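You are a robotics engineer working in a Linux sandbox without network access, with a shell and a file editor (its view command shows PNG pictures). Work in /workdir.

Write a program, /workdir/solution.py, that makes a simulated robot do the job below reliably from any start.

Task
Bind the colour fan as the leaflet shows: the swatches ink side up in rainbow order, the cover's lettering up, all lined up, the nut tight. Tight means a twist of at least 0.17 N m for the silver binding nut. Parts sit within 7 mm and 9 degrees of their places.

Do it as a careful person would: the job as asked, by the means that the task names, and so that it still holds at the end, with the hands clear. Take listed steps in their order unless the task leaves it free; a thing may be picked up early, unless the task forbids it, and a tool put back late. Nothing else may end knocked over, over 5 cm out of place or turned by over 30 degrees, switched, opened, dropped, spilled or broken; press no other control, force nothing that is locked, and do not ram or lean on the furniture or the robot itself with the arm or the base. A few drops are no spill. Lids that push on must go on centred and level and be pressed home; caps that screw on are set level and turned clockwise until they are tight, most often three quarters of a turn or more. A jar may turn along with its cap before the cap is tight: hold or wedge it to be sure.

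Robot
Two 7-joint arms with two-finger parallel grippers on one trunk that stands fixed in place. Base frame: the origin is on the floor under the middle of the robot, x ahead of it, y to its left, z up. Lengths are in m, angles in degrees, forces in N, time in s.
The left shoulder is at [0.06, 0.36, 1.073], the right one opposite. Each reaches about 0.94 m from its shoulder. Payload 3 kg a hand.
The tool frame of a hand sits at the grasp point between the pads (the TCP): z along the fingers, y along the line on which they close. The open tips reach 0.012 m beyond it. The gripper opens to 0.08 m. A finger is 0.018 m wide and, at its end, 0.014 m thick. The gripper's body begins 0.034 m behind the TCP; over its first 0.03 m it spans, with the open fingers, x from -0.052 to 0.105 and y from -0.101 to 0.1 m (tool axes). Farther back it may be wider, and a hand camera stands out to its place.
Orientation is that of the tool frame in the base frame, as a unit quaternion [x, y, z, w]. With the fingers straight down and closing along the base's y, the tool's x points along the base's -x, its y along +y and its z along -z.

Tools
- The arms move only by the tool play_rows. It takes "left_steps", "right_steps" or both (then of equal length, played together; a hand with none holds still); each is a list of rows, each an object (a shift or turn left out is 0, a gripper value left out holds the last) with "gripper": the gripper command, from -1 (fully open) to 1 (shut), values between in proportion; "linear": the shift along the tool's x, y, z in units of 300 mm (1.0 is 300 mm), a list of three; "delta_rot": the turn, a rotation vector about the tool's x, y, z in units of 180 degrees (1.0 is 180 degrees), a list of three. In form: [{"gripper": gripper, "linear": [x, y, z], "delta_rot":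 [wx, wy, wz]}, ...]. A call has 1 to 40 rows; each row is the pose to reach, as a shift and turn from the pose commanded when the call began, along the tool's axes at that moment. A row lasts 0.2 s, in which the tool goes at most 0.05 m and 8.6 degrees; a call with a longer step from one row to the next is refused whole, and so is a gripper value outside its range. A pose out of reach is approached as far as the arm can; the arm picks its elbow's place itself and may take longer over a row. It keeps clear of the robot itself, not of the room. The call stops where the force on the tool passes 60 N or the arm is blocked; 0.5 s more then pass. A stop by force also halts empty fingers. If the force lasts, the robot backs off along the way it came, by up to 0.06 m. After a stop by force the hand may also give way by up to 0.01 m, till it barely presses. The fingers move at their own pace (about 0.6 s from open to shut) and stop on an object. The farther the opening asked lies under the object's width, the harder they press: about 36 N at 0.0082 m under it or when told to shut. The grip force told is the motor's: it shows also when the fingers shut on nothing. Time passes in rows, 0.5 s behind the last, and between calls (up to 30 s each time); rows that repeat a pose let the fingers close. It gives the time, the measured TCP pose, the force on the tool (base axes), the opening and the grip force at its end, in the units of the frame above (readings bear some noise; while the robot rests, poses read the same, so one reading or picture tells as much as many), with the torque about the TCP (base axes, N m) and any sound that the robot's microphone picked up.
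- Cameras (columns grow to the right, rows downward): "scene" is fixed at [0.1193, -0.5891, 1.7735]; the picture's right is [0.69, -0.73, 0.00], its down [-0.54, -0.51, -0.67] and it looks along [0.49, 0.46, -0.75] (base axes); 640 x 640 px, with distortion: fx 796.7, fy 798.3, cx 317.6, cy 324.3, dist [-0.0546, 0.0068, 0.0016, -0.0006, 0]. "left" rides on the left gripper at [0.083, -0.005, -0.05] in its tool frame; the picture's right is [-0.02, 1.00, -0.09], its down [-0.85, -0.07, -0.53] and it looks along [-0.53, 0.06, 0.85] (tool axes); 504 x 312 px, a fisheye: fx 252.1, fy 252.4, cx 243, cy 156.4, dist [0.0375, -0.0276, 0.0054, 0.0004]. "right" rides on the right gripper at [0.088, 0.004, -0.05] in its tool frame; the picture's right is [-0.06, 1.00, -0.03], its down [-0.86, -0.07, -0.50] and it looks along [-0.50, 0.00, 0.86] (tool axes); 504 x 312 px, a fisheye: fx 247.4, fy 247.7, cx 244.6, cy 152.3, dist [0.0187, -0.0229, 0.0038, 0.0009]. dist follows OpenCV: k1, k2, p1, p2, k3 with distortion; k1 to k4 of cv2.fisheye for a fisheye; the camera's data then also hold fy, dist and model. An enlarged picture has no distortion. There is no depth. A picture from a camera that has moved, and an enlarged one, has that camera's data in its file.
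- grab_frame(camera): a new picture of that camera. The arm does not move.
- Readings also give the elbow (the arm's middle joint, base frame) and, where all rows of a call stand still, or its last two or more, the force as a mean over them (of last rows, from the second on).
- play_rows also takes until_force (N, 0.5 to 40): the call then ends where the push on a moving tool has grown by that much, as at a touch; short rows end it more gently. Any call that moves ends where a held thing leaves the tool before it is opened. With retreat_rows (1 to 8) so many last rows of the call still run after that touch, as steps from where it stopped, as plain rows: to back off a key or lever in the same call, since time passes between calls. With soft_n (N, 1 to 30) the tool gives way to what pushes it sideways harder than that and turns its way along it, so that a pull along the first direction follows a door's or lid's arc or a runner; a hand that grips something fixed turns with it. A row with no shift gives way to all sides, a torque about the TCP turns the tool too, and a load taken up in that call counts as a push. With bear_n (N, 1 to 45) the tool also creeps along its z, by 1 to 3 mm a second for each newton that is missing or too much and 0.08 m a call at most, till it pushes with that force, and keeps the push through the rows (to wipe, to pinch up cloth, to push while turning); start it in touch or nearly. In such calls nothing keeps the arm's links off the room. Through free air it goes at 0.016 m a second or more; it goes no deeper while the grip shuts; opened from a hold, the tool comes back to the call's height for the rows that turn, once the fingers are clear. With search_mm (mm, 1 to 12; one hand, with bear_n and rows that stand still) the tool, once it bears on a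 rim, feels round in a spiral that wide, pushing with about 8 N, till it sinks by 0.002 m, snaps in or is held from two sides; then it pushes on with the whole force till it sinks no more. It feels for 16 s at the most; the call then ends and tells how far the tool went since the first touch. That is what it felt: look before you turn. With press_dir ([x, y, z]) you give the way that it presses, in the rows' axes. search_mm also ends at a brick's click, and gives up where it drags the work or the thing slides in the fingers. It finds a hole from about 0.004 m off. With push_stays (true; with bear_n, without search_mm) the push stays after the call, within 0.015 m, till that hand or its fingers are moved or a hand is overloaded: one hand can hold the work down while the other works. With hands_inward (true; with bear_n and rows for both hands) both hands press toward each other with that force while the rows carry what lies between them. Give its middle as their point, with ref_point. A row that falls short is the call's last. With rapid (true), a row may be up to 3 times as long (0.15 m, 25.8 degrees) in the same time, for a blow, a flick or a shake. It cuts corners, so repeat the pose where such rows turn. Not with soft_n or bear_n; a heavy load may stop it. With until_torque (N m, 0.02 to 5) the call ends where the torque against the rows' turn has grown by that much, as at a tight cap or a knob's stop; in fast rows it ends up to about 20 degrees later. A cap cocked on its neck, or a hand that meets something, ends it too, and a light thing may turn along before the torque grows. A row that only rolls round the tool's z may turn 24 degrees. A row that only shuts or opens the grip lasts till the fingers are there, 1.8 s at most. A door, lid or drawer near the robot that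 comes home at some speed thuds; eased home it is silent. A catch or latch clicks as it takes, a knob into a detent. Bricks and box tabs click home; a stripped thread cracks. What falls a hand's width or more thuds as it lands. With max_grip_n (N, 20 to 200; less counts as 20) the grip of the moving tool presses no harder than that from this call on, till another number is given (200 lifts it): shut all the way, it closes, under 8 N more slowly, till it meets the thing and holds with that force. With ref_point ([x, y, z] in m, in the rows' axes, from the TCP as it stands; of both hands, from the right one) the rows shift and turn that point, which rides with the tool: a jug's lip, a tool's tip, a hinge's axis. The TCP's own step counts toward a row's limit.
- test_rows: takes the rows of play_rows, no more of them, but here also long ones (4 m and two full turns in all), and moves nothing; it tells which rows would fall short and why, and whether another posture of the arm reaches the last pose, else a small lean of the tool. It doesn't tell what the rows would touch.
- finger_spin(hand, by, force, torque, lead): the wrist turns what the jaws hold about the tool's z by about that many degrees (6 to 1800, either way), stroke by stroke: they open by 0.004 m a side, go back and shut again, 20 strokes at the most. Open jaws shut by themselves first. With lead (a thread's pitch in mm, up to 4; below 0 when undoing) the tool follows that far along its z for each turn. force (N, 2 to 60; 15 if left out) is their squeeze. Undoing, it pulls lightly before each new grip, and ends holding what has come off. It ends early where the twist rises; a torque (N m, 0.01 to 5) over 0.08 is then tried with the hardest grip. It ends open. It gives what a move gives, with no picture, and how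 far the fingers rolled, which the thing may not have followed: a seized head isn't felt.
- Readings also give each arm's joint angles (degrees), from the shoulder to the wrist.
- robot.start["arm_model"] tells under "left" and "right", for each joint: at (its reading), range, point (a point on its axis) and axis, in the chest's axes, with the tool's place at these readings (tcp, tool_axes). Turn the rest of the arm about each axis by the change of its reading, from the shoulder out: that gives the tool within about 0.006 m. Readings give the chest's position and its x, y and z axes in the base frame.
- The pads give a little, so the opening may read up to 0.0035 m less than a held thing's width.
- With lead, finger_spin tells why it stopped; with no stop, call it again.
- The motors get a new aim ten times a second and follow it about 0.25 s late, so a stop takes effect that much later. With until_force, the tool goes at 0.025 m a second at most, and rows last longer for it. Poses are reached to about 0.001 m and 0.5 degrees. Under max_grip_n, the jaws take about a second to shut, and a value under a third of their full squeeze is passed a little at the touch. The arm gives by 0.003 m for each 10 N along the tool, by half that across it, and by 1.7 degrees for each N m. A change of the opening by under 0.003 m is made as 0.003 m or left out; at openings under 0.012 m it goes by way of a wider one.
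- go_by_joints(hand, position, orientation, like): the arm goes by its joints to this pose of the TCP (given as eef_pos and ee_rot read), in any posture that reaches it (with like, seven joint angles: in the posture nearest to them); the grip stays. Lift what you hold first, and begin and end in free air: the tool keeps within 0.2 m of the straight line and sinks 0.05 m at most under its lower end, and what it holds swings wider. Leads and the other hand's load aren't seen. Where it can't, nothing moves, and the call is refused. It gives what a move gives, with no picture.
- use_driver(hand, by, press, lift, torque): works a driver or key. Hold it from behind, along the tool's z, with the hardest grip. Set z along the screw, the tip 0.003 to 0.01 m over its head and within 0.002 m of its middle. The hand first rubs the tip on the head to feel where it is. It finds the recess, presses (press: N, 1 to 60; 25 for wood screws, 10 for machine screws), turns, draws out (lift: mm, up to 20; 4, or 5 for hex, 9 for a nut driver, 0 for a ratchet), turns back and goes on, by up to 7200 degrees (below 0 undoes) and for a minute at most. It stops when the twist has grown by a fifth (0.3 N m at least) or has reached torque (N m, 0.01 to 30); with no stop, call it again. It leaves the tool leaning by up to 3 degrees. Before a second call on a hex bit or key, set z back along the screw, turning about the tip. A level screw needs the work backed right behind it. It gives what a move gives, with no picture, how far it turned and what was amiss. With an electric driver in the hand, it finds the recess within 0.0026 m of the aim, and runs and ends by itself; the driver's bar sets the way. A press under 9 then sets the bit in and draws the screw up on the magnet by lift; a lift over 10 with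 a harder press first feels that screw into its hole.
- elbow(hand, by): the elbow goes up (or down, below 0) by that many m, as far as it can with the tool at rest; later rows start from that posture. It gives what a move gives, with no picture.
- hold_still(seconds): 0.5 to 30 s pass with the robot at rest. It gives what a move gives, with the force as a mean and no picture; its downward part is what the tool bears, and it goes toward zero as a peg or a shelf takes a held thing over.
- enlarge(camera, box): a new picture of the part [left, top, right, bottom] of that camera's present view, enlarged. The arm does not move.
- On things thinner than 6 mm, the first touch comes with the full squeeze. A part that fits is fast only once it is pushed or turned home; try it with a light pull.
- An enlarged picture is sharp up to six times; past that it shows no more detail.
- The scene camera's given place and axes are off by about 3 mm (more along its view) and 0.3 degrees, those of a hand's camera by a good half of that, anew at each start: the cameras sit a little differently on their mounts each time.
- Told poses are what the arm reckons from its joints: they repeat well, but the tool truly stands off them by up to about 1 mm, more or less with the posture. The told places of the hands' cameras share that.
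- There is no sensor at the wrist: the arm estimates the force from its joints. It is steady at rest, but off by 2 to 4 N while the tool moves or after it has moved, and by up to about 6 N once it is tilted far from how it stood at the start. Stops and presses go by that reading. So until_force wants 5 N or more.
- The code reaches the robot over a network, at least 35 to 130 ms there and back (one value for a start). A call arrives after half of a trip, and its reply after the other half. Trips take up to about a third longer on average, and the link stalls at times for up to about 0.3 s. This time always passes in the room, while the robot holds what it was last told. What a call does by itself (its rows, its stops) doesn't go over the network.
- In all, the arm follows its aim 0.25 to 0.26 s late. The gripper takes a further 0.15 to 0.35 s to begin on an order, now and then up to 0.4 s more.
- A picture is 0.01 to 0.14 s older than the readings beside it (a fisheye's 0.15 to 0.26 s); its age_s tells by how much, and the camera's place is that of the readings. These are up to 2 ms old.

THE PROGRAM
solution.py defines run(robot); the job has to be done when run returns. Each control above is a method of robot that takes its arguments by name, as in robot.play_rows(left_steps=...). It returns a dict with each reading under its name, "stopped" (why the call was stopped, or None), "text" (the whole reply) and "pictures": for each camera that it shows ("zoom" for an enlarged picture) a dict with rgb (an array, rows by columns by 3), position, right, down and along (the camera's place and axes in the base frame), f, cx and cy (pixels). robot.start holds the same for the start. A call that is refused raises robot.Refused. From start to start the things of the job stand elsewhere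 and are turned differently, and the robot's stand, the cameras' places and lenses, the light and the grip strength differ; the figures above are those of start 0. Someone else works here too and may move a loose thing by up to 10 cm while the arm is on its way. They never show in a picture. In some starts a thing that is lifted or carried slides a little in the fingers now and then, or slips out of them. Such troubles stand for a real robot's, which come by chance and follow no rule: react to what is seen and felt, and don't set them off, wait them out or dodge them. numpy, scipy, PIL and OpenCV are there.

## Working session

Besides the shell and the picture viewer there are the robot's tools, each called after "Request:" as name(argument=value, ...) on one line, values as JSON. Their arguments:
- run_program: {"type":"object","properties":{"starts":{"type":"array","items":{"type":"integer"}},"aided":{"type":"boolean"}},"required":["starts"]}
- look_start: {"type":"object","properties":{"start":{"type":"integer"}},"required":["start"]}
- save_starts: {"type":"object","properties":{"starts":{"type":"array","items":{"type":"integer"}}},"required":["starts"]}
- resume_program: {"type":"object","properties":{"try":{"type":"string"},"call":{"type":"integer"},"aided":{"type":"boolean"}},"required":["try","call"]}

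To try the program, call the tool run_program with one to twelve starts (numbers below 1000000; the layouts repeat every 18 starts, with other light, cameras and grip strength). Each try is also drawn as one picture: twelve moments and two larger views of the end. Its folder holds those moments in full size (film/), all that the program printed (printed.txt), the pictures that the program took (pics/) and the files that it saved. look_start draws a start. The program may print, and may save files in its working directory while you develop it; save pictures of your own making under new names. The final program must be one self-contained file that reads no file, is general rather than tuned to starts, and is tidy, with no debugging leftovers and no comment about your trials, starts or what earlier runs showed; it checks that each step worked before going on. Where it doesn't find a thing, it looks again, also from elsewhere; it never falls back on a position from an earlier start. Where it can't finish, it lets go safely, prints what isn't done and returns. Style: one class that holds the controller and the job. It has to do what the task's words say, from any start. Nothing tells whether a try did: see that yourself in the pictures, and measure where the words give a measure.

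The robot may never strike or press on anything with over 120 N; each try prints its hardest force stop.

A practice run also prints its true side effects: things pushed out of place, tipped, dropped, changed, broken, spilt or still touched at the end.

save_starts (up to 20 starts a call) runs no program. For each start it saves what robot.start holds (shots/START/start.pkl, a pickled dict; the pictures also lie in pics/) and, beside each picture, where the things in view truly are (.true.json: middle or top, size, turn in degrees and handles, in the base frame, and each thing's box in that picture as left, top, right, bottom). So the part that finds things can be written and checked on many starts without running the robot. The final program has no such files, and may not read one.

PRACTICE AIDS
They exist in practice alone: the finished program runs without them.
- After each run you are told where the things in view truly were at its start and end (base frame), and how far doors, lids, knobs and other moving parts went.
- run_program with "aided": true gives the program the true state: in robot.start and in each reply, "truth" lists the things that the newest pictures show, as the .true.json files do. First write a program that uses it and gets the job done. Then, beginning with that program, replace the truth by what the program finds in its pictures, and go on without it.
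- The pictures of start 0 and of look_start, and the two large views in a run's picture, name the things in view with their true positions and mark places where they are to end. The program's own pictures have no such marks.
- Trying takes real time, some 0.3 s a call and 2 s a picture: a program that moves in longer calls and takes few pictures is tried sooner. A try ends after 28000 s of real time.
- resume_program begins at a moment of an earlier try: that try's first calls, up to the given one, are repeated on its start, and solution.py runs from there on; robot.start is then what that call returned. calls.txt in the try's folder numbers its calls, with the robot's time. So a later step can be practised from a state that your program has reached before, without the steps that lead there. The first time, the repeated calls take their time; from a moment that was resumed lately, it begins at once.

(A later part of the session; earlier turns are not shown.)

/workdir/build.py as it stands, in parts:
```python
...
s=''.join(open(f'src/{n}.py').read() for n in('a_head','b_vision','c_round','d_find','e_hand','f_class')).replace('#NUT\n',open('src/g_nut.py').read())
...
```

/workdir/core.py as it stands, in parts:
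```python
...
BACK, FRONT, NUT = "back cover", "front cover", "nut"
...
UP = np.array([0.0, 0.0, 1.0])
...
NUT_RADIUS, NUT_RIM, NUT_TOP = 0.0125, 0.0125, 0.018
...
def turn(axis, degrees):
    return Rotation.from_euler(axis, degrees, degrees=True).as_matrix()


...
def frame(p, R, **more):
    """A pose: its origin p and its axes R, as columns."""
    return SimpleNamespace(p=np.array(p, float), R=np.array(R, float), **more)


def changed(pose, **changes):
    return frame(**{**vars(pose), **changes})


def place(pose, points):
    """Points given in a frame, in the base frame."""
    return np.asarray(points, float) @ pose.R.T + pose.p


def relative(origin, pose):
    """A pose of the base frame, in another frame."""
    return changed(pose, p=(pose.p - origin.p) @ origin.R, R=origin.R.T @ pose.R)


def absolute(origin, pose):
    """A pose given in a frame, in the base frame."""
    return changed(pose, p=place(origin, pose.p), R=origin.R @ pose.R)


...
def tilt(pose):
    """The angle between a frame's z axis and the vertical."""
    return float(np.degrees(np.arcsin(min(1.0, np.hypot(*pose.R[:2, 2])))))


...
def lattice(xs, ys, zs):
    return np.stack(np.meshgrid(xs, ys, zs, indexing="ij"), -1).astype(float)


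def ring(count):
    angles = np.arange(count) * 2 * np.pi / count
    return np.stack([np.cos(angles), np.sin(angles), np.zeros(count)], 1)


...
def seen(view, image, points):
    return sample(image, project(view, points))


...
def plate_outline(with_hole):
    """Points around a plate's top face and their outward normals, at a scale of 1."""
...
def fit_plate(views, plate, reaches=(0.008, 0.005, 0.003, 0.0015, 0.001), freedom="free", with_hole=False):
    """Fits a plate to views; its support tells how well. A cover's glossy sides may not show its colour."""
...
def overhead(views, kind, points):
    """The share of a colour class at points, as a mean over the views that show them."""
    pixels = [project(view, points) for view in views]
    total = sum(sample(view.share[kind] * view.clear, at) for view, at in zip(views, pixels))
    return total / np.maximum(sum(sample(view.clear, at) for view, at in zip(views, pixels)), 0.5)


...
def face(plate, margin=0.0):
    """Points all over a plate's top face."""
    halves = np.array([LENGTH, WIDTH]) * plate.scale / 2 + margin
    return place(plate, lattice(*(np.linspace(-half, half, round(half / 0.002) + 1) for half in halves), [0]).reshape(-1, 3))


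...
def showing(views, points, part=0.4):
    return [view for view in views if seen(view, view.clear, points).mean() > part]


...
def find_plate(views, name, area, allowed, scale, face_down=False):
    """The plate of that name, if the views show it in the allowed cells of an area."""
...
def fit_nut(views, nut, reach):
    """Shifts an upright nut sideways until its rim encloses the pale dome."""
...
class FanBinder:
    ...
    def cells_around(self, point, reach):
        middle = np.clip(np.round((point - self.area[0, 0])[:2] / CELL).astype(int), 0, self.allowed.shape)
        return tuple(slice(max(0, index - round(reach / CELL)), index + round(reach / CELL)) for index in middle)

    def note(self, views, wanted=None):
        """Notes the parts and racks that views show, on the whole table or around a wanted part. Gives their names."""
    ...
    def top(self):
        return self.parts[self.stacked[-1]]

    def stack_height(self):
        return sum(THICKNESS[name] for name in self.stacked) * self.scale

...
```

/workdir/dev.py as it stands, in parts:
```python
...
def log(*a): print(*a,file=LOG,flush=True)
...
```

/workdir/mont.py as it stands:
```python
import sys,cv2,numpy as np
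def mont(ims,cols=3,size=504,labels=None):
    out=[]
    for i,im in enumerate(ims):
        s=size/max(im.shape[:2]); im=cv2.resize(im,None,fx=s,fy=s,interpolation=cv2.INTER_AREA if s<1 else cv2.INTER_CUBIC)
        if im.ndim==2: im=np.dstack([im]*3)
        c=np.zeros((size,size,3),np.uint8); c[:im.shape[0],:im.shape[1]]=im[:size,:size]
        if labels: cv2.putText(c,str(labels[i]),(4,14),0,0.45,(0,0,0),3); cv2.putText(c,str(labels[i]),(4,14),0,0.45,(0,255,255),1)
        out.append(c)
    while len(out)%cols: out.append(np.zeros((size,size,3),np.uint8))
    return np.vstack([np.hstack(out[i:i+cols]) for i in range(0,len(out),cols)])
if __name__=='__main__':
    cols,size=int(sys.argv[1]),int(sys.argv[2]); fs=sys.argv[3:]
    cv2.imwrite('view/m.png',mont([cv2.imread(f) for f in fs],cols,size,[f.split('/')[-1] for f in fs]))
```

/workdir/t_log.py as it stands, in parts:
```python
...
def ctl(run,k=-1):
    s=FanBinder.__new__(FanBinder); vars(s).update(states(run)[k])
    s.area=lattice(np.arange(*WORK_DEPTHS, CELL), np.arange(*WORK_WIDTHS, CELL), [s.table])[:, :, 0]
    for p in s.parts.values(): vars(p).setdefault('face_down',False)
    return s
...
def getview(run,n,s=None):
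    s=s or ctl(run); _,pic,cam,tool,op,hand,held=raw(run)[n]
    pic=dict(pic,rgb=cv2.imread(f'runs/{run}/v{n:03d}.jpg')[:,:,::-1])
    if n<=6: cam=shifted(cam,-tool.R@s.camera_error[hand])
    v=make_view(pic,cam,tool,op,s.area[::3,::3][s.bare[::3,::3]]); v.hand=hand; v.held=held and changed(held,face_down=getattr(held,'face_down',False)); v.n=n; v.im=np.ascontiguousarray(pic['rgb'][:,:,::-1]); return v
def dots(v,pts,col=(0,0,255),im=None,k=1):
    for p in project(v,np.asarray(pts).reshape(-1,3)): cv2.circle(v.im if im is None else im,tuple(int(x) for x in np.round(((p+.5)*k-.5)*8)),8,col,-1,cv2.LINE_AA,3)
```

View /workdir/view/m.png

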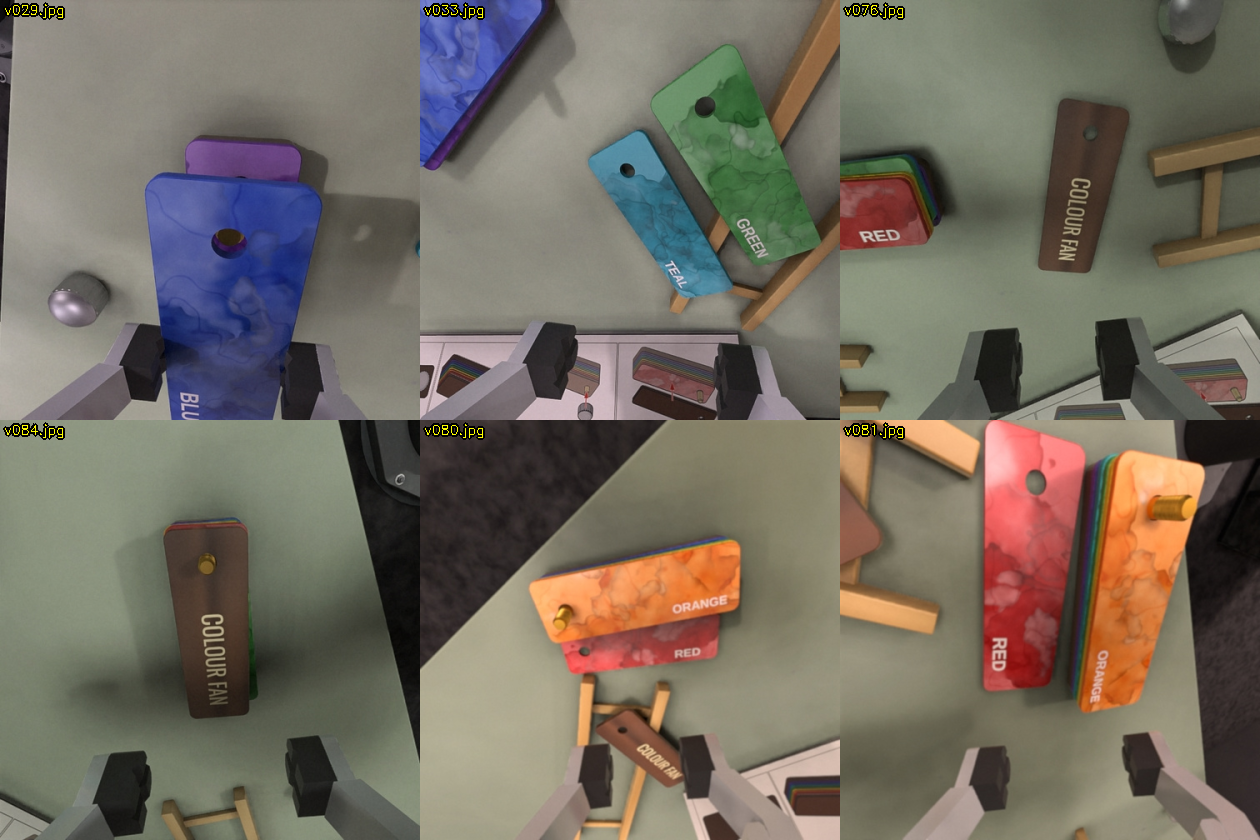

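```bash
cd /workdir; python3 mont.py 3 420 runs/046_start142/v{029,033}.jpg runs/046_start139/v{076,084}.jpg runs/046_start50/v{080,081}.jpg; awk '/ADD_PLATE teal/{f=1} f' runs/046_start142/log.txt | grep -vE "^ *#" | sed 's/^ *//' | cut -c1-165 | grep -E "find|choose|TROUBLE|PUSH|PUT|ADD" | head -8; echo; awk '/ADD_PLATE front/{f=1} f' runs/046_start139/log.txt | grep -vE "^ *#" | sed 's/^ *//' | cut -c1-165 | head -32; echo;  awk '/TROUBLE thread the red/{f=1} f' runs/046_start50/log.txt | grep -vE "^ *#" | sed 's/^ *//' | cut -c1-165 | grep -E "find|choose|TROUBLE|PUSH|PUT" | head -9
```

```text
ADD_PLATE teal
find -> <teal[806.4 63.9 758.9] h-168.1 t11.3 sup=1> v33 true [0.808, 0.065, 0.755] -169.0 9
choose_grip -> <[-47.4 0.0 3.0] h0.0 t24.0 cos=9.72 ope=0.047 left> v33 
PUSH <teal[806.4 63.9 758.9] h-168.1 t11.3 sup=1>
TROUBLE push the fingers cannot get at the teal # 126 v 33
ADD_PLATE teal
find -> <teal[804.8 64.0 758.9] h-168.1 t11.3 sup=1> v34 true [0.808, 0.065, 0.755] -169.0 9
choose_grip -> <[-47.4 0.0 3.0] h0.0 t24.0 cos=9.7 ope=0.047 left> v34 

ADD_PLATE front cover
FETCH front cover
find -> <front cover[787.6 357.7 754.4] h-33.8 t0.0 sup=0.956 mis=0.0118> v73 true [0.789, 0.358, 0.752] -34.0 0
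choose_grip -> <[-8.2 0.0 4.0] h0.0 t0.0 cos=2.61 ope=0.0453 left> v73 
TAKE <front cover[787.6 357.7 754.4] h-33.8 t0.0 sup=0.956 mis=0.0118> <[-8.2 0.0 4.0] h0.0 t0.0 cos=2.61 ope=0.0453 left>
take -> left v74 
check_load -> v75 v75 <front cover[7.6 -0.1 9.1] h-0.4 t0.4 sup=0.96 mis=0.00825>
fetch -> left v75 
THREAD left
TROUBLE thread the front cover slipped out of the fingers # 298 v 75
ADD_PLATE front cover
find -> <front cover[740.1 133.8 740.1] h149.6 t0.0 sup=1 mis=0.0117> v76 true [0.741, 0.134, 0.738] 150.0 0
on_post -> False v76 
FETCH front cover
find -> <front cover[739.5 133.4 740.1] h149.6 t0.0 sup=1 mis=0.0146> v77 true [0.741, 0.134, 0.738] 150.0 0
choose_grip -> <[-8.2 0.0 4.0] h0.0 t0.0 cos=1.79 ope=0.0453 left> v77 
TAKE <front cover[739.5 133.4 740.1] h149.6 t0.0 sup=1 mis=0.0146> <[-8.2 0.0 4.0] h0.0 t0.0 cos=1.79 ope=0.0453 left>
take -> left v78 
check_load -> v79 v79 <front cover[6.8 -0.6 12.0] h0.7 t2.3 sup=0.607 mis=0.0146>
fetch -> left v79 
THREAD left
check_load -> v80 v80 <front cover[6.8 -0.0 9.8] h-0.3 t1.6 sup=0.917 mis=0.0146>
check_load -> v81 v81 <front cover[6.8 -0.0 9.8] h-0.3 t1.5 sup=0.95 mis=0.0146>
sight_post -> [672.1 -29.8 775.9] v81 <red[684.8 8.4 762.8] h-109.1 t0.0 sup=0.949 mis=0.00717>[671.4 -30.4 762.8]
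check_load -> v82 v82 <front cover[6.8 -0.0 9.8] h-0.3 t1.6 sup=0.965 mis=0.0146>
check_load -> v83 v83 <front cover[6.9 -0.1 9.8] h-0.3 t2.0 sup=0.855 mis=0.0146>
look_at_laid -> <front cover[685.1 8.5 767.2] h-109.0 t0.0 sup=1 mis=0.0157> v84 
on_post -> True v84 
SAVED 330 front cover 0.934
BIND
TROUBLE find the front cover was not found # 385 v 107
BIND

TROUBLE thread the red slipped out of the fingers # 316 v 78
find -> <red[693.0 31.2 752.4] h74.7 t20.8 sup=0.675> v79 true [0.701, 0.031, 0.732] -115.0 0
find -> <red[693.0 30.5 752.6] h-105.7 t20.3 sup=0.75> v80 true [0.701, 0.031, 0.732] -115.0 0
choose_grip -> <[-57.2 0.0 3.7] h0.0 t12.0 cos=7.2 ope=0.0491 left> v80 
TROUBLE take the red is not where it was # 324 v 81
find -> <red[692.6 30.4 753.0] h-105.5 t20.4 sup=0.75> v82 true [0.701, 0.031, 0.732] -115.0 0
find -> <red[692.8 30.4 752.7] h-105.7 t20.2 sup=0.75> v83 true [0.701, 0.031, 0.732] -115.0 0
choose_grip -> <[-14.6 0.0 3.7] h0.0 t12.0 cos=7.13 ope=0.0465 left> v83 
TROUBLE take the red is not where it was # 333 v 84
```

View /workdir/view/m.png

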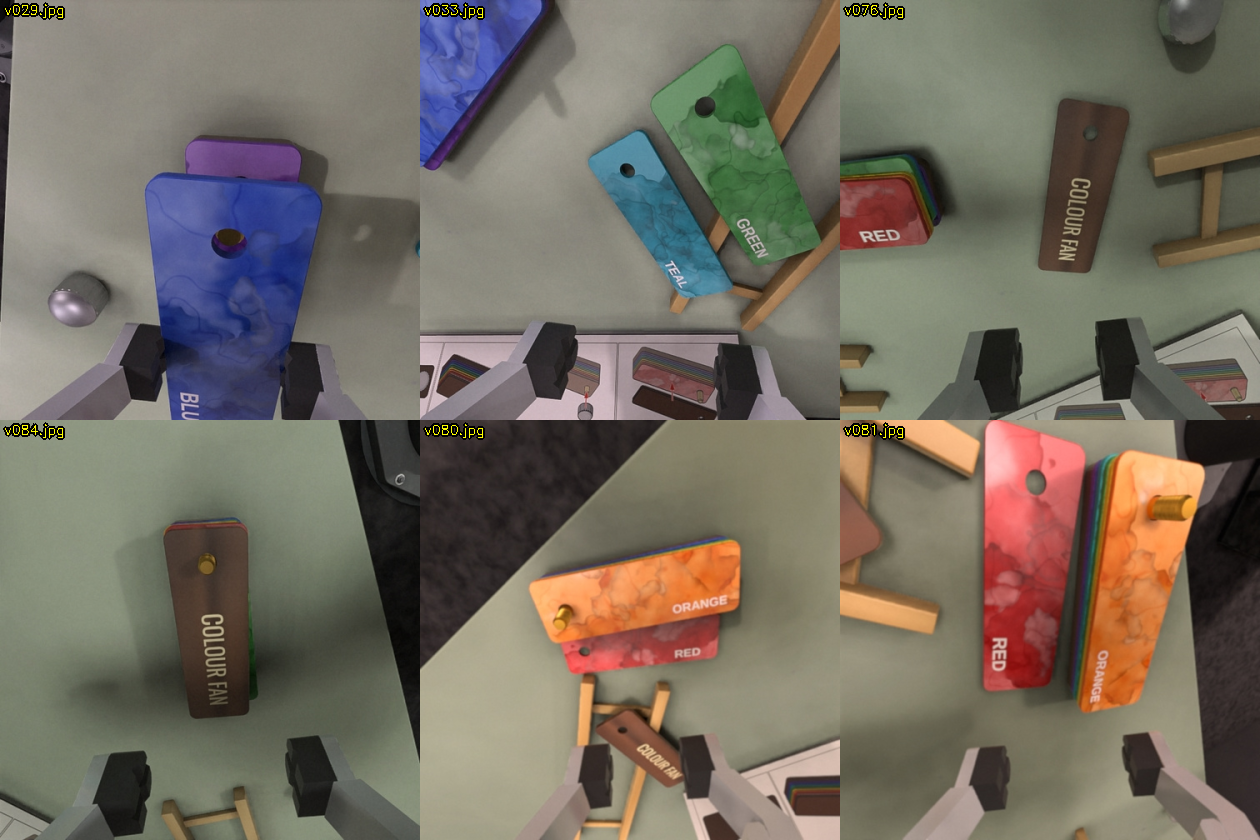

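```bash
cd /workdir && sed -n 76,250p src/b_vision.py; sed -n 1,110p src/d_find.py
```

```text
        gain = theta * np.polyval([*view.fisheye[::-1], 1.0], theta ** 2) / radius
    return np.stack([x * gain, y * gain], -1) * view.focal + view.centre


def sample(image, pixels):
    """Bilinear values of an image at pixels; zero outside of it."""
    grid = np.clip(pixels, -1e4, 1e4).astype(np.float32).reshape(-1, pixels.shape[-2], 2)
    values = cv2.remap(image, grid, None, cv2.INTER_LINEAR)
    return values.reshape(pixels.shape[:-1] + image.shape[2:])


def seen(view, image, points):
    return sample(image, project(view, points))


def hide(view, points):
    """Marks the part of a view that a body with these corners covers."""
    pixels = np.clip(project(view, points.reshape(-1, 3)), -2000, 2000)
    cv2.fillConvexPoly(view.clear, cv2.convexHull(pixels.astype(np.int32)), 0)


def unmasked(view):
    return changed(view, clear=np.ones_like(view.clear))


def make_view(picture, camera, tool, opening, table_points):
    """A hand camera's picture with its lens, its colour classes and the part that the hand leaves clear."""
    view = frame(camera.p, camera.R, tool=tool, opening=opening)
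    view.focal = np.array([picture["f"], picture.get("fy", picture["f"])])
    view.centre = np.array([picture["cx"], picture["cy"]])
    view.fisheye = picture["dist"] if picture.get("model") == "fisheye" else None
    view.rgb = cv2.GaussianBlur(np.asarray(picture["rgb"], np.float32), (0, 0), 0.8)

    view.clear = np.zeros(view.rgb.shape[:2], np.float32)
    view.clear[3:-3, 3:-3] = 1
    hide(view, place(tool, lattice([-0.03, 0.021], np.linspace(-0.1, 0.1, 9), [-0.045, -0.034])))
    for side in (-1, 1):
        hide(view, place(tool, lattice([-0.011, 0.011], side * (opening / 2 + np.array([-0.002, 0.016])), [-0.008, 0.014])))
        hide(view, place(tool, lattice([-0.013, 0.013], side * (opening / 2 + np.array([0.005, 0.027])), [-0.036, -0.005])))

    logs = np.log(view.rgb + 8)
    tint = np.dstack([logs[..., 0] - logs[..., 1], logs[..., 2] - logs[..., 1], logs.mean(-1)])
    table = seen(view, tint, table_points)[seen(view, view.clear, table_points) > 0.99]
    if len(table) < 30:
        table = tint[::6, ::6][view.clear[::6, ::6] > 0]
    table = table[::len(table) // 600 + 1]
    alike = np.linalg.norm(table[:, None, :2] - table[None, :, :2], axis=-1) < 0.04
    view.tint = tint - np.median(table[alike[alike.sum(1).argmax()]], axis=0)

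    odds = {}
    for name, (a, b, along, across, light, light_spread) in COLOURS.items():
        ux, uy = (float(value) for value in unit(np.array([a, b])))
        da, db = view.tint[..., 0] - a, view.tint[..., 1] - b
        distance = (((da * ux + db * uy) / along) ** 2 + ((db * ux - da * uy) / across) ** 2
                    + ((view.tint[..., 2] - light) / light_spread) ** 2)
        odds[name] = (1 + distance / 8) ** -5.5 / (along * across * light_spread)
    total = sum(odds.values())
    view.share = {name: value / total for name, value in odds.items()}
    paleness = 4 * (view.tint[..., 0] + view.tint[..., 1]) + 1.5 * np.maximum(view.tint[..., 2], 0)
    view.share["pale"] = (view.share["grey"] + view.share["table"]) * (view.tint[..., 2] > -0.7) * np.clip(paleness, 0, 1)
    return view


def paint(plate):
    """The colour class of a plate's upper face. A swatch's back is white."""
    return "brown" if plate.name in (FRONT, BACK) else "pale" if plate.face_down else plate.name


def plate_outline(with_hole):
    """Points around a plate's top face and their outward normals, at a scale of 1."""
    points, normals = [], []
    a, b = LENGTH / 2 - CORNER, WIDTH / 2 - CORNER
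    for sign in (-1, 1):
        for x in np.linspace(-a, a, 44):
            points.append([x, sign * WIDTH / 2, 0])
            normals.append([0, sign, 0])
        for y in np.linspace(-b, b, 16):
            points.append([sign * LENGTH / 2, y, 0])
            normals.append([sign, 0, 0])
    for normal in ring(16):
        if abs(normal[0] * normal[1]) > 0.1:
            points.append(np.sign(normal) * [a, b, 0] + CORNER * normal)
            normals.append(normal)
    if with_hole:
        points.extend([HOLE_X, 0, 0] + HOLE_RADIUS * ring(24))
        normals.extend(-ring(24))
    return np.array(points, float), np.array(normals, float)


def find_edges(view, colour, points, normals, reach):
    """Where a colour ends near points of an outline; within a short reach any sharp edge will do, as glare hides colours.

    Gives pixels, directions across the edge, their weights, and the weights by the colour alone.
    """
    def fall(values, width):
        kernel = np.r_[np.ones(width), 0, -np.ones(width)][None] / width
        return cv2.filter2D(values, -1, kernel, borderType=cv2.BORDER_REPLICATE)

    pixels = project(view, points)
    along = project(view, points + 1e-4 * normals[1]) - pixels
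    across = unit(np.stack([along[:, 1], -along[:, 0]], 1))
    across *= np.sign(np.sum(across * (project(view, points + 1e-4 * normals[0]) - pixels), 1))[:, None]
    span = np.maximum(2.5, reach * view.focal[0] / np.linalg.norm(points - view.p, axis=1))
    steps = np.arange(-np.ceil(span.max()) - 4, np.ceil(span.max()) + 4.1, 0.5)
    lines = pixels[:, None] + steps[:, None] * across[:, None]
    rgb = sample(view.rgb, lines)
    clear = cv2.erode(sample(view.clear, lines), np.ones((1, 9), np.uint8)) > 0.99
    strength = drop = fall(sample(view.share[colour], lines), 6) * clear
    if reach <= 0.003:
        contrast = np.linalg.norm(fall(np.log(rgb + 20), 5), axis=-1)
        strength = np.maximum(drop, 0.8 * contrast / (contrast + 0.1) * clear)
    best = np.argmax(strength * np.clip(1.5 - (steps / span[:, None]) ** 2, 0, 1.4), axis=1)
    rows = np.arange(len(points))
    slope = np.linalg.norm(np.gradient(rgb, axis=1), axis=-1)
    offset = steps[best]
    for _ in range(3):
        pull = slope ** 3 * np.exp(-0.5 * ((steps - offset[:, None]) / 1.2) ** 2) + 1e-9
        offset = pull @ steps / pull.sum(1)
    weights = np.clip((np.array([strength, drop])[:, rows, best] - 0.35) / 0.25, 0, 1)
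    return pixels + offset[:, None] * across, across, *weights


def fit_plate(views, plate, reaches=(0.008, 0.005, 0.003, 0.0015, 0.001), freedom="free", with_hole=False):
    """Fits a plate to views; its support tells how well. A cover's glossy sides may not show its colour."""
    fit = fit_outline(views, plate, reaches, freedom, with_hole, THICKNESS[plate.name])
    if paint(plate) == "brown":
        top_only = fit_outline(views, plate, reaches, freedom, with_hole, 0.0)
        if top_only.closeness > 1.03 * fit.closeness:
            return top_only
    return fit


def fit_outline(views, plate, reaches, freedom, with_hole, thickness):
    """Moves a plate until its outline lies on the edges of its colour, looking for them less far each time."""
    outline, outward = plate_outline(with_hole)

    def moved(change):
        axes = plate.R @ Rotation.from_rotvec(change[3:6]).as_matrix()
        return changed(plate, p=plate.p + change[:3], R=axes, scale=plate.scale + change[6])

    def misses(change):
        pose = moved(change)
        return np.concatenate([np.sum((project(view, place(pose, local * pose.scale)) - pixels) * across, 1)
                               for view, local, pixels, across, *_ in found]) + change[7]

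    leeway = np.array(LEEWAY[freedom]) + 1e-7
    for reach in reaches:
        found, visible = [], []
        normals = outward @ plate.R.T, np.cross(UP, outward) @ plate.R.T
        for view in views:
            facing = np.sum((view.p - place(plate, outline * plate.scale)) * normals[0], 1) > 0
            local = outline - np.outer(facing, UP) * thickness
            points = place(plate, local * plate.scale)
            found.append((view, local, *find_edges(view, paint(plate), points, normals, reach)))
            visible.extend(seen(view, view.clear, points))
        trust, coloured = np.concatenate([item[-2:] for item in found], axis=1)
        slack = np.concatenate([np.full(len(outline), max(0.7, 0.3 * reach * view.focal[0] / np.linalg.norm(plate.p - view.p)))
                                for view in views])
        change = np.zeros(8)
        start = misses(change)
        slopes = np.stack([(misses(step) - start) / 1e-5 for step in 1e-5 * np.eye(8)], 1)
        for widen in (3, 2, 1, 1, 1):
            weights = trust / (1 + ((start + slopes @ change) / (widen * slack)) ** 2) / slack ** 2
            change = -np.linalg.solve((slopes.T * weights) @ slopes + np.diag(leeway ** -2.0), slopes.T @ (weights * start))
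        left = np.abs(misses(change))
        plate = moved(change)
    fitting, ends = left < 1.5, np.tile(np.abs(outward[:, 0]) > 0.5, len(views))
    all_round = min(trust @ fitting, 4 * coloured @ fitting) / max(sum(visible), 0.3 * len(outline))
    plate.support = float(min(all_round, 0.3 + 1.5 * trust @ (fitting & ends) / max(visible @ ends, 10)))
    plate.closeness = float(trust @ (1 / (1 + (left / 0.5) ** 2)))
    return plate




def overhead(views, kind, points):
    """The share of a colour class at points, as a mean over the views that show them."""
    pixels = [project(view, points) for view in views]
    total = sum(sample(view.share[kind] * view.clear, at) for view, at in zip(views, pixels))
    return total / np.maximum(sum(sample(view.clear, at) for view, at in zip(views, pixels)), 0.5)


def swatch_level(views, area):
    """The height at which the views agree best about where the swatches' colours are."""
    colours = [view.tint[..., :2] * (view.clear * sum(view.share[name] for name in SWATCHES))[..., None] for view in views]

    def agreement(z):
        points = area[::2, ::2] * [1, 1, 0] + z * UP
        maps = np.array([seen(view, image, points) for view, image in zip(views, colours)])
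        return np.sum(maps.sum(0) ** 2) / np.sum(maps ** 2)
    return max(np.arange(*WORK_HEIGHTS, 0.004), key=agreement)


def face(plate, margin=0.0):
    """Points all over a plate's top face."""
    halves = np.array([LENGTH, WIDTH]) * plate.scale / 2 + margin
    return place(plate, lattice(*(np.linspace(-half, half, round(half / 0.002) + 1) for half in halves), [0]).reshape(-1, 3))


def beyond(plate, points):
    """How far points lie outside of a plate's outline."""
    return (np.abs((points - plate.p) @ plate.R)[..., :2] - np.array([LENGTH, WIDTH]) * plate.scale / 2).max(-1)


def showing(views, points, part=0.4):
    return [view for view in views if seen(view, view.clear, points).mean() > part]


def at_level(view, part, height):
    """A part, moved along the line of sight to a known height."""
    return shifted(part, (part.p - view.p) * (height - part.p[2]) / (part.p[2] - view.p[2]))


def best_pattern(image, area, radius, yaws, pattern):
    """Where and how turned a map is highest on the first mask of a pattern and lowest on its second."""
    cells = lattice(*2 * [np.arange(-round(radius / CELL), round(radius / CELL) + 1) * CELL], [0])[:, :, 0]
    masks = (pattern(*np.moveaxis(cells @ turn("z", yaw), -1, 0)[:2]) for yaw in yaws)
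    scores = np.array([cv2.filter2D(image, -1, on / on.sum() - off / off.sum(), borderType=cv2.BORDER_CONSTANT)
                       for on, off in masks])
    best = np.unravel_index(scores.argmax(), scores.shape)
    return frame(area[best[1:]], turn("z", yaws[best[0]]), score=float(scores[best]))


def find_leaflet(views, area):
    """A frame on the leaflet's lower edge, with x pointing behind it."""
    def edge(x, y):
        return (np.abs(x - 0.009) < 0.009) & (np.abs(y) < 0.2), (np.abs(x + 0.007) < 0.007) & (np.abs(y) < 0.2)
    leaflet = best_pattern(overhead(views, "pale", area), area, 0.205, np.arange(-45, 46, 1.5), edge)
    return leaflet if leaflet.score > 0.15 else None


def find_plate(views, name, area, allowed, scale, face_down=False):
    """The plate of that name, if the views show it in the allowed cells of an area."""
    def rectangle(x, y):
        outside = np.maximum(np.abs(x) - LENGTH * scale / 2, np.abs(y) - WIDTH * scale / 2)
        return outside < 0, np.abs(outside - 0.006) < 0.004

    wanted = SimpleNamespace(name=name, scale=scale, face_down=face_down)
    share = overhead(views, paint(wanted), area) * allowed
    for _ in range(4):
        spot = best_pattern(share, area, 0.08, np.arange(0, 180, 7.5), rectangle)
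        plate = changed(wanted, p=spot.p, R=spot.R)
        near = showing(views, face(plate))
        if spot.score < 0.2 or not near:
            break
        share[beyond(plate, area) < 0.004] = 0
        plate = fit_plate(near, plate, (0.012, 0.012, 0.008, 0.005, 0.003, 0.0015, 0.001))
        if plate.support > 0.5 and plate.R[2, 2] > 0.7 and overhead(near, paint(plate), face(plate)).mean() > 0.4:
            plate = tell_ends(near, plate)
            if plate.name == name:
                return plate
    return None


def tell_ends(views, plate):
    """Turns a plate's frame toward its hole or post, and tells the two covers apart."""
    def hole(end):
        def rim(_, centre):
            return centre + HOLE_RADIUS * end.scale * ring(32) @ end.R.T, np.cross(UP, ring(32)) @ end.R.T
        return fit_shape(views, place(end, [HOLE_X * end.scale, 0, 0]), rim, (0.0016, 0.0008, 0)).support

    def lettering(end):
        strip = place(end, lattice(np.arange(-50, -15), np.arange(-4, 5), [0]) * 0.001 * end.scale)
        return np.mean([np.log((seen(view, view.rgb, strip)[..., 2].mean() + 8)
                               / (np.median(seen(view, view.rgb, face(end))[:, 2]) + 8)) for view in views])

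    def brass(end):
        thread = [HOLE_X, 0, POST_TOP - THICKNESS[BACK]] + lattice([-2, 2], [-2, 2], np.arange(-11, 1)) * 0.001
        return sum(overhead(views, kind, place(end, thread * end.scale)).mean() for kind in ("yellow", "orange", "wood"))

    views = showing(views, face(plate), 0.9) or views
    ends = [changed(plate, R=plate.R @ turn("z", yaw)) for yaw in (0, 180)]
    if plate.name in SWATCHES or plate.face_down:
        return max(ends, key=hole)
    lettered = max(map(lettering, ends)) > 0.25
    cover = max(ends, key=lettering if lettered else brass)
    cover.name = FRONT if lettered else BACK
    return cover


def fit_nut(views, nut, reach):
    """Shifts an upright nut sideways until its rim encloses the pale dome."""
    spots = nut.p + lattice(*2 * [np.arange(-reach, reach, 0.0004)], [0]).reshape(-1, 3) @ nut.R.T
```

```bash
cd /workdir && for s in 137 133 138 142; do grep -B3 -A3 -E "is not where" <(grep -E "find ->|TROUBLE" runs/046_start$s/log.txt) | grep -B1 -A1 "is not where" | grep -v "^--" | sed 's/^ *//' | cut -c1-130 | head -9; done
```

```text
find -> <purple[741.6 -75.9 763.8] h-174.7 t0.0 sup=0.688 mis=0.0232> v10 true [0.732, -0.076, 0.761] -176.0 10
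TROUBLE take the purple is not where it was # 50 v 11
find -> <purple[739.7 -75.9 759.1] h-175.3 t5.2 sup=0.705> v12 true [0.732, -0.076, 0.761] -176.0 10
TROUBLE take the purple is not where it was # 57 v 13
find -> <purple[730.8 -76.7 761.7] h-175.8 t10.7 sup=0.987> v14 true [0.732, -0.076, 0.761] -176.0 10
find -> <teal[755.3 179.1 763.8] h162.3 t0.0 sup=0.62 mis=0.0309> v34 true [0.746, 0.182, 0.761] 161.0 10
TROUBLE take the teal is not where it was # 137 v 35
find -> <teal[757.9 178.1 759.7] h162.5 t4.7 sup=0.629> v36 true [0.746, 0.182, 0.761] 161.0 10
TROUBLE take the teal is not where it was # 144 v 37
find -> <blue[684.5 293.1 743.3] h167.7 t7.1 sup=1> v19 true [0.685, 0.293, 0.741] 168.0 7
TROUBLE take the blue is not where it was # 87 v 20
find -> <blue[750.3 287.6 735.2] h167.6 t0.0 sup=1 mis=0.0046> v22 true [0.751, 0.288, 0.733] 167.0 0
find -> <nut[710.8 62.0 737.6] h0.0 t0.0 sup=0.503> v87 true [0.711, 0.061, 0.746] 33.0 0
TROUBLE take the nut is not where it was # 338 v 88
find -> <front cover[602.0 -124.8 769.0] h110.6 t0.0 sup=0.939 mis=0.00358> v89 true [0.603, -0.125, 0.767] 111.0 0
find -> <back cover[770.3 -87.6 752.9] h-118.1 t0.0 sup=0.977 mis=0.00511> v7 true [0.77, -0.087, 0.767] -118.0 0
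TROUBLE take the back cover is not where it was # 29 v 8
find -> <back cover[733.4 -46.4 752.9] h-108.4 t0.0 sup=1 mis=0.00728> v10 true [0.733, -0.046, 0.767] -108.0 0
```

```bash
cd /workdir && sed -n 110,175p src/d_find.py && python3 build.py && cat > /tmp/a.py <<'E'
import sys; sys.path.insert(0,'/workdir')
from t_log import *
import core
run='046_start139'; s=ctl(run); ims=[]
te=core.tell_ends
def te2(views,plate):
    ends=[changed(plate, R=plate.R @ turn("z", yaw)) for yaw in (0, 180)]
    def lettering(end):
        strip = place(end, lattice(np.arange(-50, -15), np.arange(-4, 5), [0]) * 0.001 * end.scale)
        return np.mean([np.log((seen(view, view.rgb, strip)[..., 2].mean() + 8)/ (np.median(seen(view, view.rgb, face(end))[:, 2]) + 8)) for view in views])
    print(' lett',[round(lettering(e),2) for e in ends],plate.support); return te(views,plate)
core.tell_ends=te2
for n in (85,86,87):
    v=getview(run,n,s); c=s.cells_around(s.top.p,0.18)
    p=find_plate([v],FRONT,s.area[c]+s.stack_height()*UP,s.allowed[c],s.scale)
    f=fit_plate([v],s.top)
    print(n,p and p.support,f.support,overhead([v],'brown',face(s.top)).mean(),np.median(seen(v,v.tint,face(s.top)),0),{k:round(float(overhead([v],k,face(s.top)).mean()),2) for k in v.share if overhead([v],k,face(s.top)).mean()>.1})
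    if n==85: ims.append(v.im)
core.tell_ends=te
run='046_start137'; s=ctl(run,1)
v=getview(run,10,s); s.note([v],'purple'); p=s.parts['purple']; dots(v,place(p,plate_outline(0)[0]*p.scale)); ims.append(v.im)
run='046_start138'; s=ctl(run,-5)
v=getview(run,88,s); p=s.parts[NUT]; a=fit_nut([v],p,0.006); print(p.p,a.p,a.support); dots(v,a.p+NUT_RADIUS*s.scale*ring(20)+NUT_RIM*UP*s.scale); ims.append(v.im)
cv2.imwrite('view/m.png',np.hstack([cv2.resize(i,(480,480)) for i in ims]))
E
python3 /tmp/a.py
```

```text
    spots = nut.p + lattice(*2 * [np.arange(-reach, reach, 0.0004)], [0]).reshape(-1, 3) @ nut.R.T
    rims = [overhead(views, "pale", spots[:, None] + (size * NUT_RADIUS * ring(32) + NUT_RIM * UP) @ nut.R.T * nut.scale)
            for size in (0.75, 0.88, 1.02, 1.15)]
    scores = np.mean(rims[0] + rims[1] - rims[2] - rims[3], axis=1) / 2
    return frame(spots[scores.argmax()], nut.R, name=NUT, scale=nut.scale, support=float(scores.max()))


def find_nut(views, area, allowed, scale):
    """The nut, as a frame at the middle of its base, if it stands in the allowed cells of an area of the table."""
    radii = np.linalg.norm(lattice(*2 * [np.arange(-9, 10) * CELL], [0])[:, :, 0], axis=-1)
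    pale = cv2.filter2D(overhead(views, "pale", area + NUT_RIM * scale * UP), -1, (radii < 0.01) / np.sum(radii < 0.01))
    score = (pale - cv2.dilate(pale, np.uint8(np.abs(radii - 0.026) < 0.002))) * allowed
    nuts = {}
    while score.max() > 0.15:
        spot = area[np.unravel_index(score.argmax(), score.shape)]
        nut = fit_nut(views, frame(spot, np.eye(3), scale=scale), 0.005)
        if nut.support > 0.12:
            nuts[nut.support * score.max() ** 0.5] = nut
        score[np.linalg.norm(area - spot, axis=-1) < 0.02] = 0
    return nuts[max(nuts)] if nuts else None


def find_fallen_nut(views, area, allowed, scale):
    """The nut, on whichever face and on whatever it lies, if views from several sides show it over an area."""
    def fit(axes):
        def outline(view, base):
            body = round_outline(NUT_SHAPE * scale, axes)(view, base)
            hole = base + 0.004 * scale * ring(32) @ axes.T, np.cross(UP, ring(32)) @ axes.T
            return np.concatenate([body, hole], axis=1) if shows_hole(view) else body

        def shows_hole(view):
            return unit(guess - view.p) @ axes[:, 2] > 0.2

        guess = rough.p + (0.014 * UP - 0.004 * abs(axes[2, 2]) * UP - NUT_TOP / 2 * axes[:, 2]) * scale
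        nut = changed(fit_shape(views, guess, outline, (0.004, 0.004, 0.0072)), R=axes, name=NUT, scale=scale)
        shades = [np.median(seen(view, view.tint, place(nut, [0.008 * ring(12), 0.002 * ring(12)]))[..., 2], axis=1)
                  for view in views if shows_hole(view)]
        nut.support += 0.15 * (min(0.6, np.mean(shades, axis=0) @ [1, -1]) - 0.25) if shades else 0
        return nut

    nuts = [find_nut(views, area + height * UP, allowed, scale) for height in np.arange(0, 0.048, 0.004)]
    rough = max((nut for nut in nuts if nut and nut.support > 0.2), key=lambda nut: nut.support, default=None)
    lies = [np.eye(3), FLIP, *(turn("z", yaw) @ turn("y", 90) for yaw in range(0, 360, 20))]
    return rough and max(map(fit, lies), key=lambda nut: nut.support)


def fit_held_plate(view, plate):
    """The pose of a plate in the fingers, or None. It is then masked out of the view."""
    kept, slid = (fit_plate([view], fit_plate([view], plate, reaches), (0.001, 0.0005), with_hole=True)
                  for reaches in ((0.008, 0.004, 0.002), (0.025, 0.015, 0.01, 0.006, 0.004, 0.002)))
    best = slid if slid.support > kept.support + 0.04 else kept
    hide(view, np.concatenate([face(best, 0.002) - depth * best.R[:, 2] for depth in (0, 0.004)]))
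    return best if best.support > 0.55 else None


def fit_held_nut(view, nut):
    """The pose of the nut in the fingers, or None. It keeps its depth in them unless it has clearly slid."""
    outline = round_outline(NUT_SHAPE * nut.scale, nut.R)
    kept, slid = (fit_shape([unmasked(view)], nut.p, outline, reach) for reach in ((0.003, 0.003, 0), [0.0072] * 3))
    best = slid if slid.support > kept.support + 0.08 else kept
    axes = nut.R @ turn("z", heading(nut.R.T @ view.tool.R))
    hide(view, outline(view, best.p)[0])
    return frame(best.p, axes, name=NUT, scale=nut.scale, support=best.support) if best.support > 0.25 else None
 lett [np.float32(0.07), np.float32(0.19)] 0.9242424368858337
85 None 0.9242424368858337 0.84283674 [ 0.2751422  -0.03726324 -0.83574796] {'brown': 0.84}
 lett [np.float32(0.08), np.float32(0.09)] 0.9545454382896423
86 None 0.939393937587738 0.81769496 [ 0.26152414 -0.03134762 -0.7026063 ] {'brown': 0.82}
 lett [np.float32(0.09), np.float32(-0.07)] 0.9539130330085754
87 None 0.9539167881011963 0.83446205 [ 0.2632683  -0.02522475 -0.654176  ] {'brown': 0.83}
[0.7096 0.0606 0.7376] [0.7116 0.0642 0.7376] 0.016193171963095665
```

View /workdir/view/m.png

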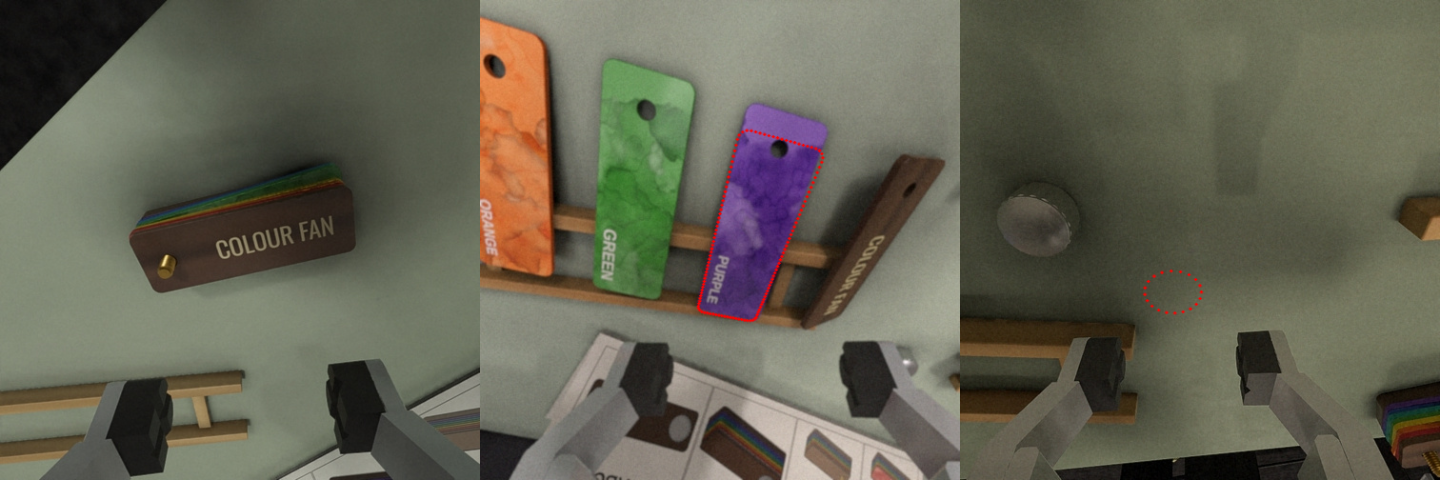

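```bash
cd /workdir && cat > t_let.py <<'E'
from t_log import *
import glob,re,os,t_log,functools
t_log.raw=functools.lru_cache(2)(raw)
def cues(views,end):
    strip = place(end, lattice(np.arange(-50, -15,.5), np.arange(-4, 5), [0]) * 0.001 * end.scale)
    old=np.mean([np.log((seen(view, view.rgb, strip)[..., 2].mean() + 8)/ (np.median(seen(view, view.rgb, face(end))[:, 2]) + 8)) for view in views])
    L=[np.log(seen(v,v.rgb,strip)[...,1]+8) for v in views]
    hp=np.mean([np.std(l-cv2.blur(l,(1,15))) for l in L])
    ab=np.mean([np.median(np.abs(l-cv2.blur(l,(1,15)))) for l in L])
    return old,hp,ab
R={}
for d in sorted(glob.glob('runs/03[5-9]_*')+glob.glob('runs/046_*')+glob.glob('runs/02[5-9]_*')+glob.glob('runs/03[0-4]_*')):
    run=d[5:]
    try: s=ctl(run,0); vs=[getview(run,n,s) for n in range(1,7)]
    except Exception as e: continue
    for name in (FRONT,BACK):
        if name not in s.parts: continue
        p=s.parts[name]; w=showing(vs,face(p),.9)
        if w:
            R.setdefault(('far',name,0),[]).append(cues(w,p)); R.setdefault(('far',name,1),[]).append(cues(w,changed(p,R=p.R@turn('z',180))))
    for m in re.finditer(r'find -> <((?:front|back) cover)\[(.*?)\] h(\S+) t0.0 .*?> v(\d+)',open(d+'/log.txt').read()):
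        if 'fac=' in m[0]: continue
        p=frame(np.array(m[2].split(),float)/1e3,turn('z',float(m[3])),scale=s.scale); v=getview(run,int(m[4]),s)
        R.setdefault(('near',m[1],0),[]).append(cues([v],p)); R.setdefault(('near',m[1],1),[]).append(cues([v],changed(p,R=p.R@turn('z',180))))
for k,v in sorted(R.items()):
    v=np.array(v); print(k,len(v),*[np.round(np.percentile(v[:,i],[0,5,50,95,100]),3) for i in range(3)])
s=ctl('046_start139')
for n in (85,86,87): print(np.round(cues([getview('046_start139',n,s)],s.top),3))
E
python3 t_let.py
```

```text
Traceback (most recent call last):
  File "/workdir/t_let.py", line 20, in <module>
    R.setdefault(('far',name,0),[]).append(cues(w,p)); R.setdefault(('far',name,1),[]).append(cues(w,changed(p,R=p.R@turn('z',180))))
                                           ~~~~^^^^^
  File "/workdir/t_let.py", line 8, in cues
    hp=np.mean([np.std(l-cv2.blur(l,(1,15))) for l in L])
                       ~^~~~~~~~~~~~~~~~~~~
ValueError: operands could not be broadcast together with shapes (70,9,1) (70,9) 
```

```bash
cd /workdir && sed -i 's/L=\[np.log(seen(v,v.rgb,strip)\[...,1\]+8)/L=[np.log(seen(v,v.rgb,strip)[...,0,1]+8)/' t_let.py && python3 t_let.py
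```

```text
('far', 'back cover', 0) 44 [-0.049 -0.037 -0.01   0.018  0.024] [0.004 0.004 0.007 0.015 0.017] [0.002 0.002 0.005 0.01  0.012]
('far', 'back cover', 1) 44 [-0.369 -0.337 -0.237 -0.191 -0.183] [0.02  0.02  0.042 0.075 0.091] [0.004 0.004 0.012 0.021 0.023]
('far', 'front cover', 0) 44 [0.389 0.493 0.564 0.625 0.68 ] [0.033 0.042 0.101 0.165 0.194] [0.016 0.021 0.057 0.104 0.124]
('far', 'front cover', 1) 44 [-0.181 -0.148 -0.095 -0.01   0.029] [0.03  0.045 0.095 0.143 0.153] [0.012 0.017 0.028 0.042 0.043]
('near', 'back cover', 0) 104 [-0.146 -0.098  0.011  0.134  0.191] [0.005 0.007 0.013 0.023 0.026] [0.003 0.004 0.009 0.015 0.018]
('near', 'back cover', 1) 104 [-0.477 -0.367 -0.257 -0.14  -0.099] [0.032 0.04  0.06  0.126 0.16 ] [0.007 0.008 0.016 0.026 0.056]
('near', 'front cover', 0) 199 [0.332 0.356 0.516 0.612 0.707] [0.196 0.249 0.317 0.382 0.425] [0.125 0.176 0.256 0.34  0.381]
('near', 'front cover', 1) 199 [-0.243 -0.154  0.026  0.466  0.791] [0.101 0.131 0.153 0.223 0.252] [0.014 0.02  0.038 0.057 0.069]
[0.223 0.314 0.28 ]
[0.131 0.279 0.24 ]
[0.013 0.351 0.319]
```

```bash
cd /workdir && python3 - <<'E'
import re,glob,numpy as np
R=[]
for d in glob.glob('runs/03[5-9]_*')+glob.glob('runs/04[0-6]_*'):
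    try: t=open(d+'/log.txt').read()
    except: continue
    for m in re.finditer(r'find -> <([a-z ]+)\[(.*?)\] h(\S+) t(\S+) sup=([\d.]+).*?> v(\d+) true \[(.*?)\] (\S+) (\S+)',t):
        if m[1]=='nut': continue
        p=np.array(m[2].split(),float); q=np.array(m[7].split(','),float)*1e3; tt=float(m[9]); tt=min(tt,180-tt)
        R.append((float(m[5]),np.linalg.norm((p-q)[:2]),abs(float(m[4])-tt),m[1],d[5:],m[6]))
for lo,hi in((.6,.7),(.7,.8),(.8,.85),(.85,.9),(.9,.95),(.95,1.1)):
    r=[x for x in R if lo<=x[0]<hi]; bad=[x for x in r if x[1]>4 or x[2]>5]
    print(lo,hi,len(r),'bad',len(bad),'covers',sum('cover' in x[3] for x in r),[(x[3][:3],x[4],x[5],round(x[1]),round(x[2])) for x in bad][:4])
E
cat > /tmp/a.py <<'E'
import sys; sys.path.insert(0,'/workdir')
from t_log import *
run='046_start141'; s=ctl(run,-5)
for n in (83,84,85):
    v=getview(run,n,s); p=absolute(v.tool,v.held)
    print(n,[(round(f.support,2),np.round(relative(v.tool,f).p*1e3,1),round(tilt(f),1)) for f in (fit_plate([v], fit_plate([v], p, r), (0.001, 0.0005), with_hole=True) for r in ((0.008, 0.004, 0.002), (0.025, 0.015, 0.01, 0.006, 0.004, 0.002),(0.002,)))],np.round(v.held.p*1e3,1),np.median(seen(v,v.tint,face(p))[seen(v,v.clear,face(p))>.9],0).round(2),{k:round(float(overhead([v],k,face(p)).mean()),2) for k in v.share if overhead([v],k,face(p)).mean()>.05}, int((seen(v,v.clear,s.area[::3,::3][s.bare[::3,::3]])>.99).sum()))
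E
python3 /tmp/a.py
```

```text
0.6 0.7 11 bad 11 covers 2 [('fro', '038_start69', '82', 12, 5), ('fro', '039_start69', '85', 13, 5), ('pur', '046_start137', '10', 10, 10), ('tea', '046_start137', '34', 10, 10)]
0.7 0.8 15 bad 11 covers 5 [('fro', '039_start69', '87', 14, 5), ('fro', '039_start69', '89', 15, 5), ('pur', '046_start137', '12', 8, 5), ('red', '046_start50', '80', 8, 20)]
0.8 0.85 21 bad 0 covers 19 []
0.85 0.9 64 bad 0 covers 55 []
0.9 0.95 63 bad 0 covers 48 []
0.95 1.1 485 bad 0 covers 121 []
83 [(0.98, array([-8.2, -0. ,  5.9]), 0.2), (0.98, array([-8.2, -0. ,  5.9]), 0.2), (0.98, array([-8.2, -0. ,  5.9]), 0.2)] [-6.3 -0.8  4.3] [ 0.38 -0.21 -0.7 ] {'orange': 0.26, 'brown': 0.4} 760
84 [(0.98, array([-8.1, -0. ,  5.9]), 0.3), (0.98, array([-8.1, -0. ,  5.9]), 0.3), (0.98, array([-8.1, -0. ,  5.9]), 0.3)] [-8.2 -0.   5.9] [ 0.43 -0.35 -0.33] {'orange': 0.6, 'brown': 0.07, 'wood': 0.06} 362
85 [(0.0, array([-8.1,  0. ,  5.7]), 0.1), (0.0, array([-8.1,  0. ,  5.7]), 0.1), (0.0, array([-8.1,  0. ,  5.7]), 0.1)] [-8.1 -0.   5.9] [ 0.01 -0.    0.  ] {'blue': 0.07, 'wood': 0.08, 'grey': 0.07, 'table': 0.49, 'pale': 0.12} 314
```

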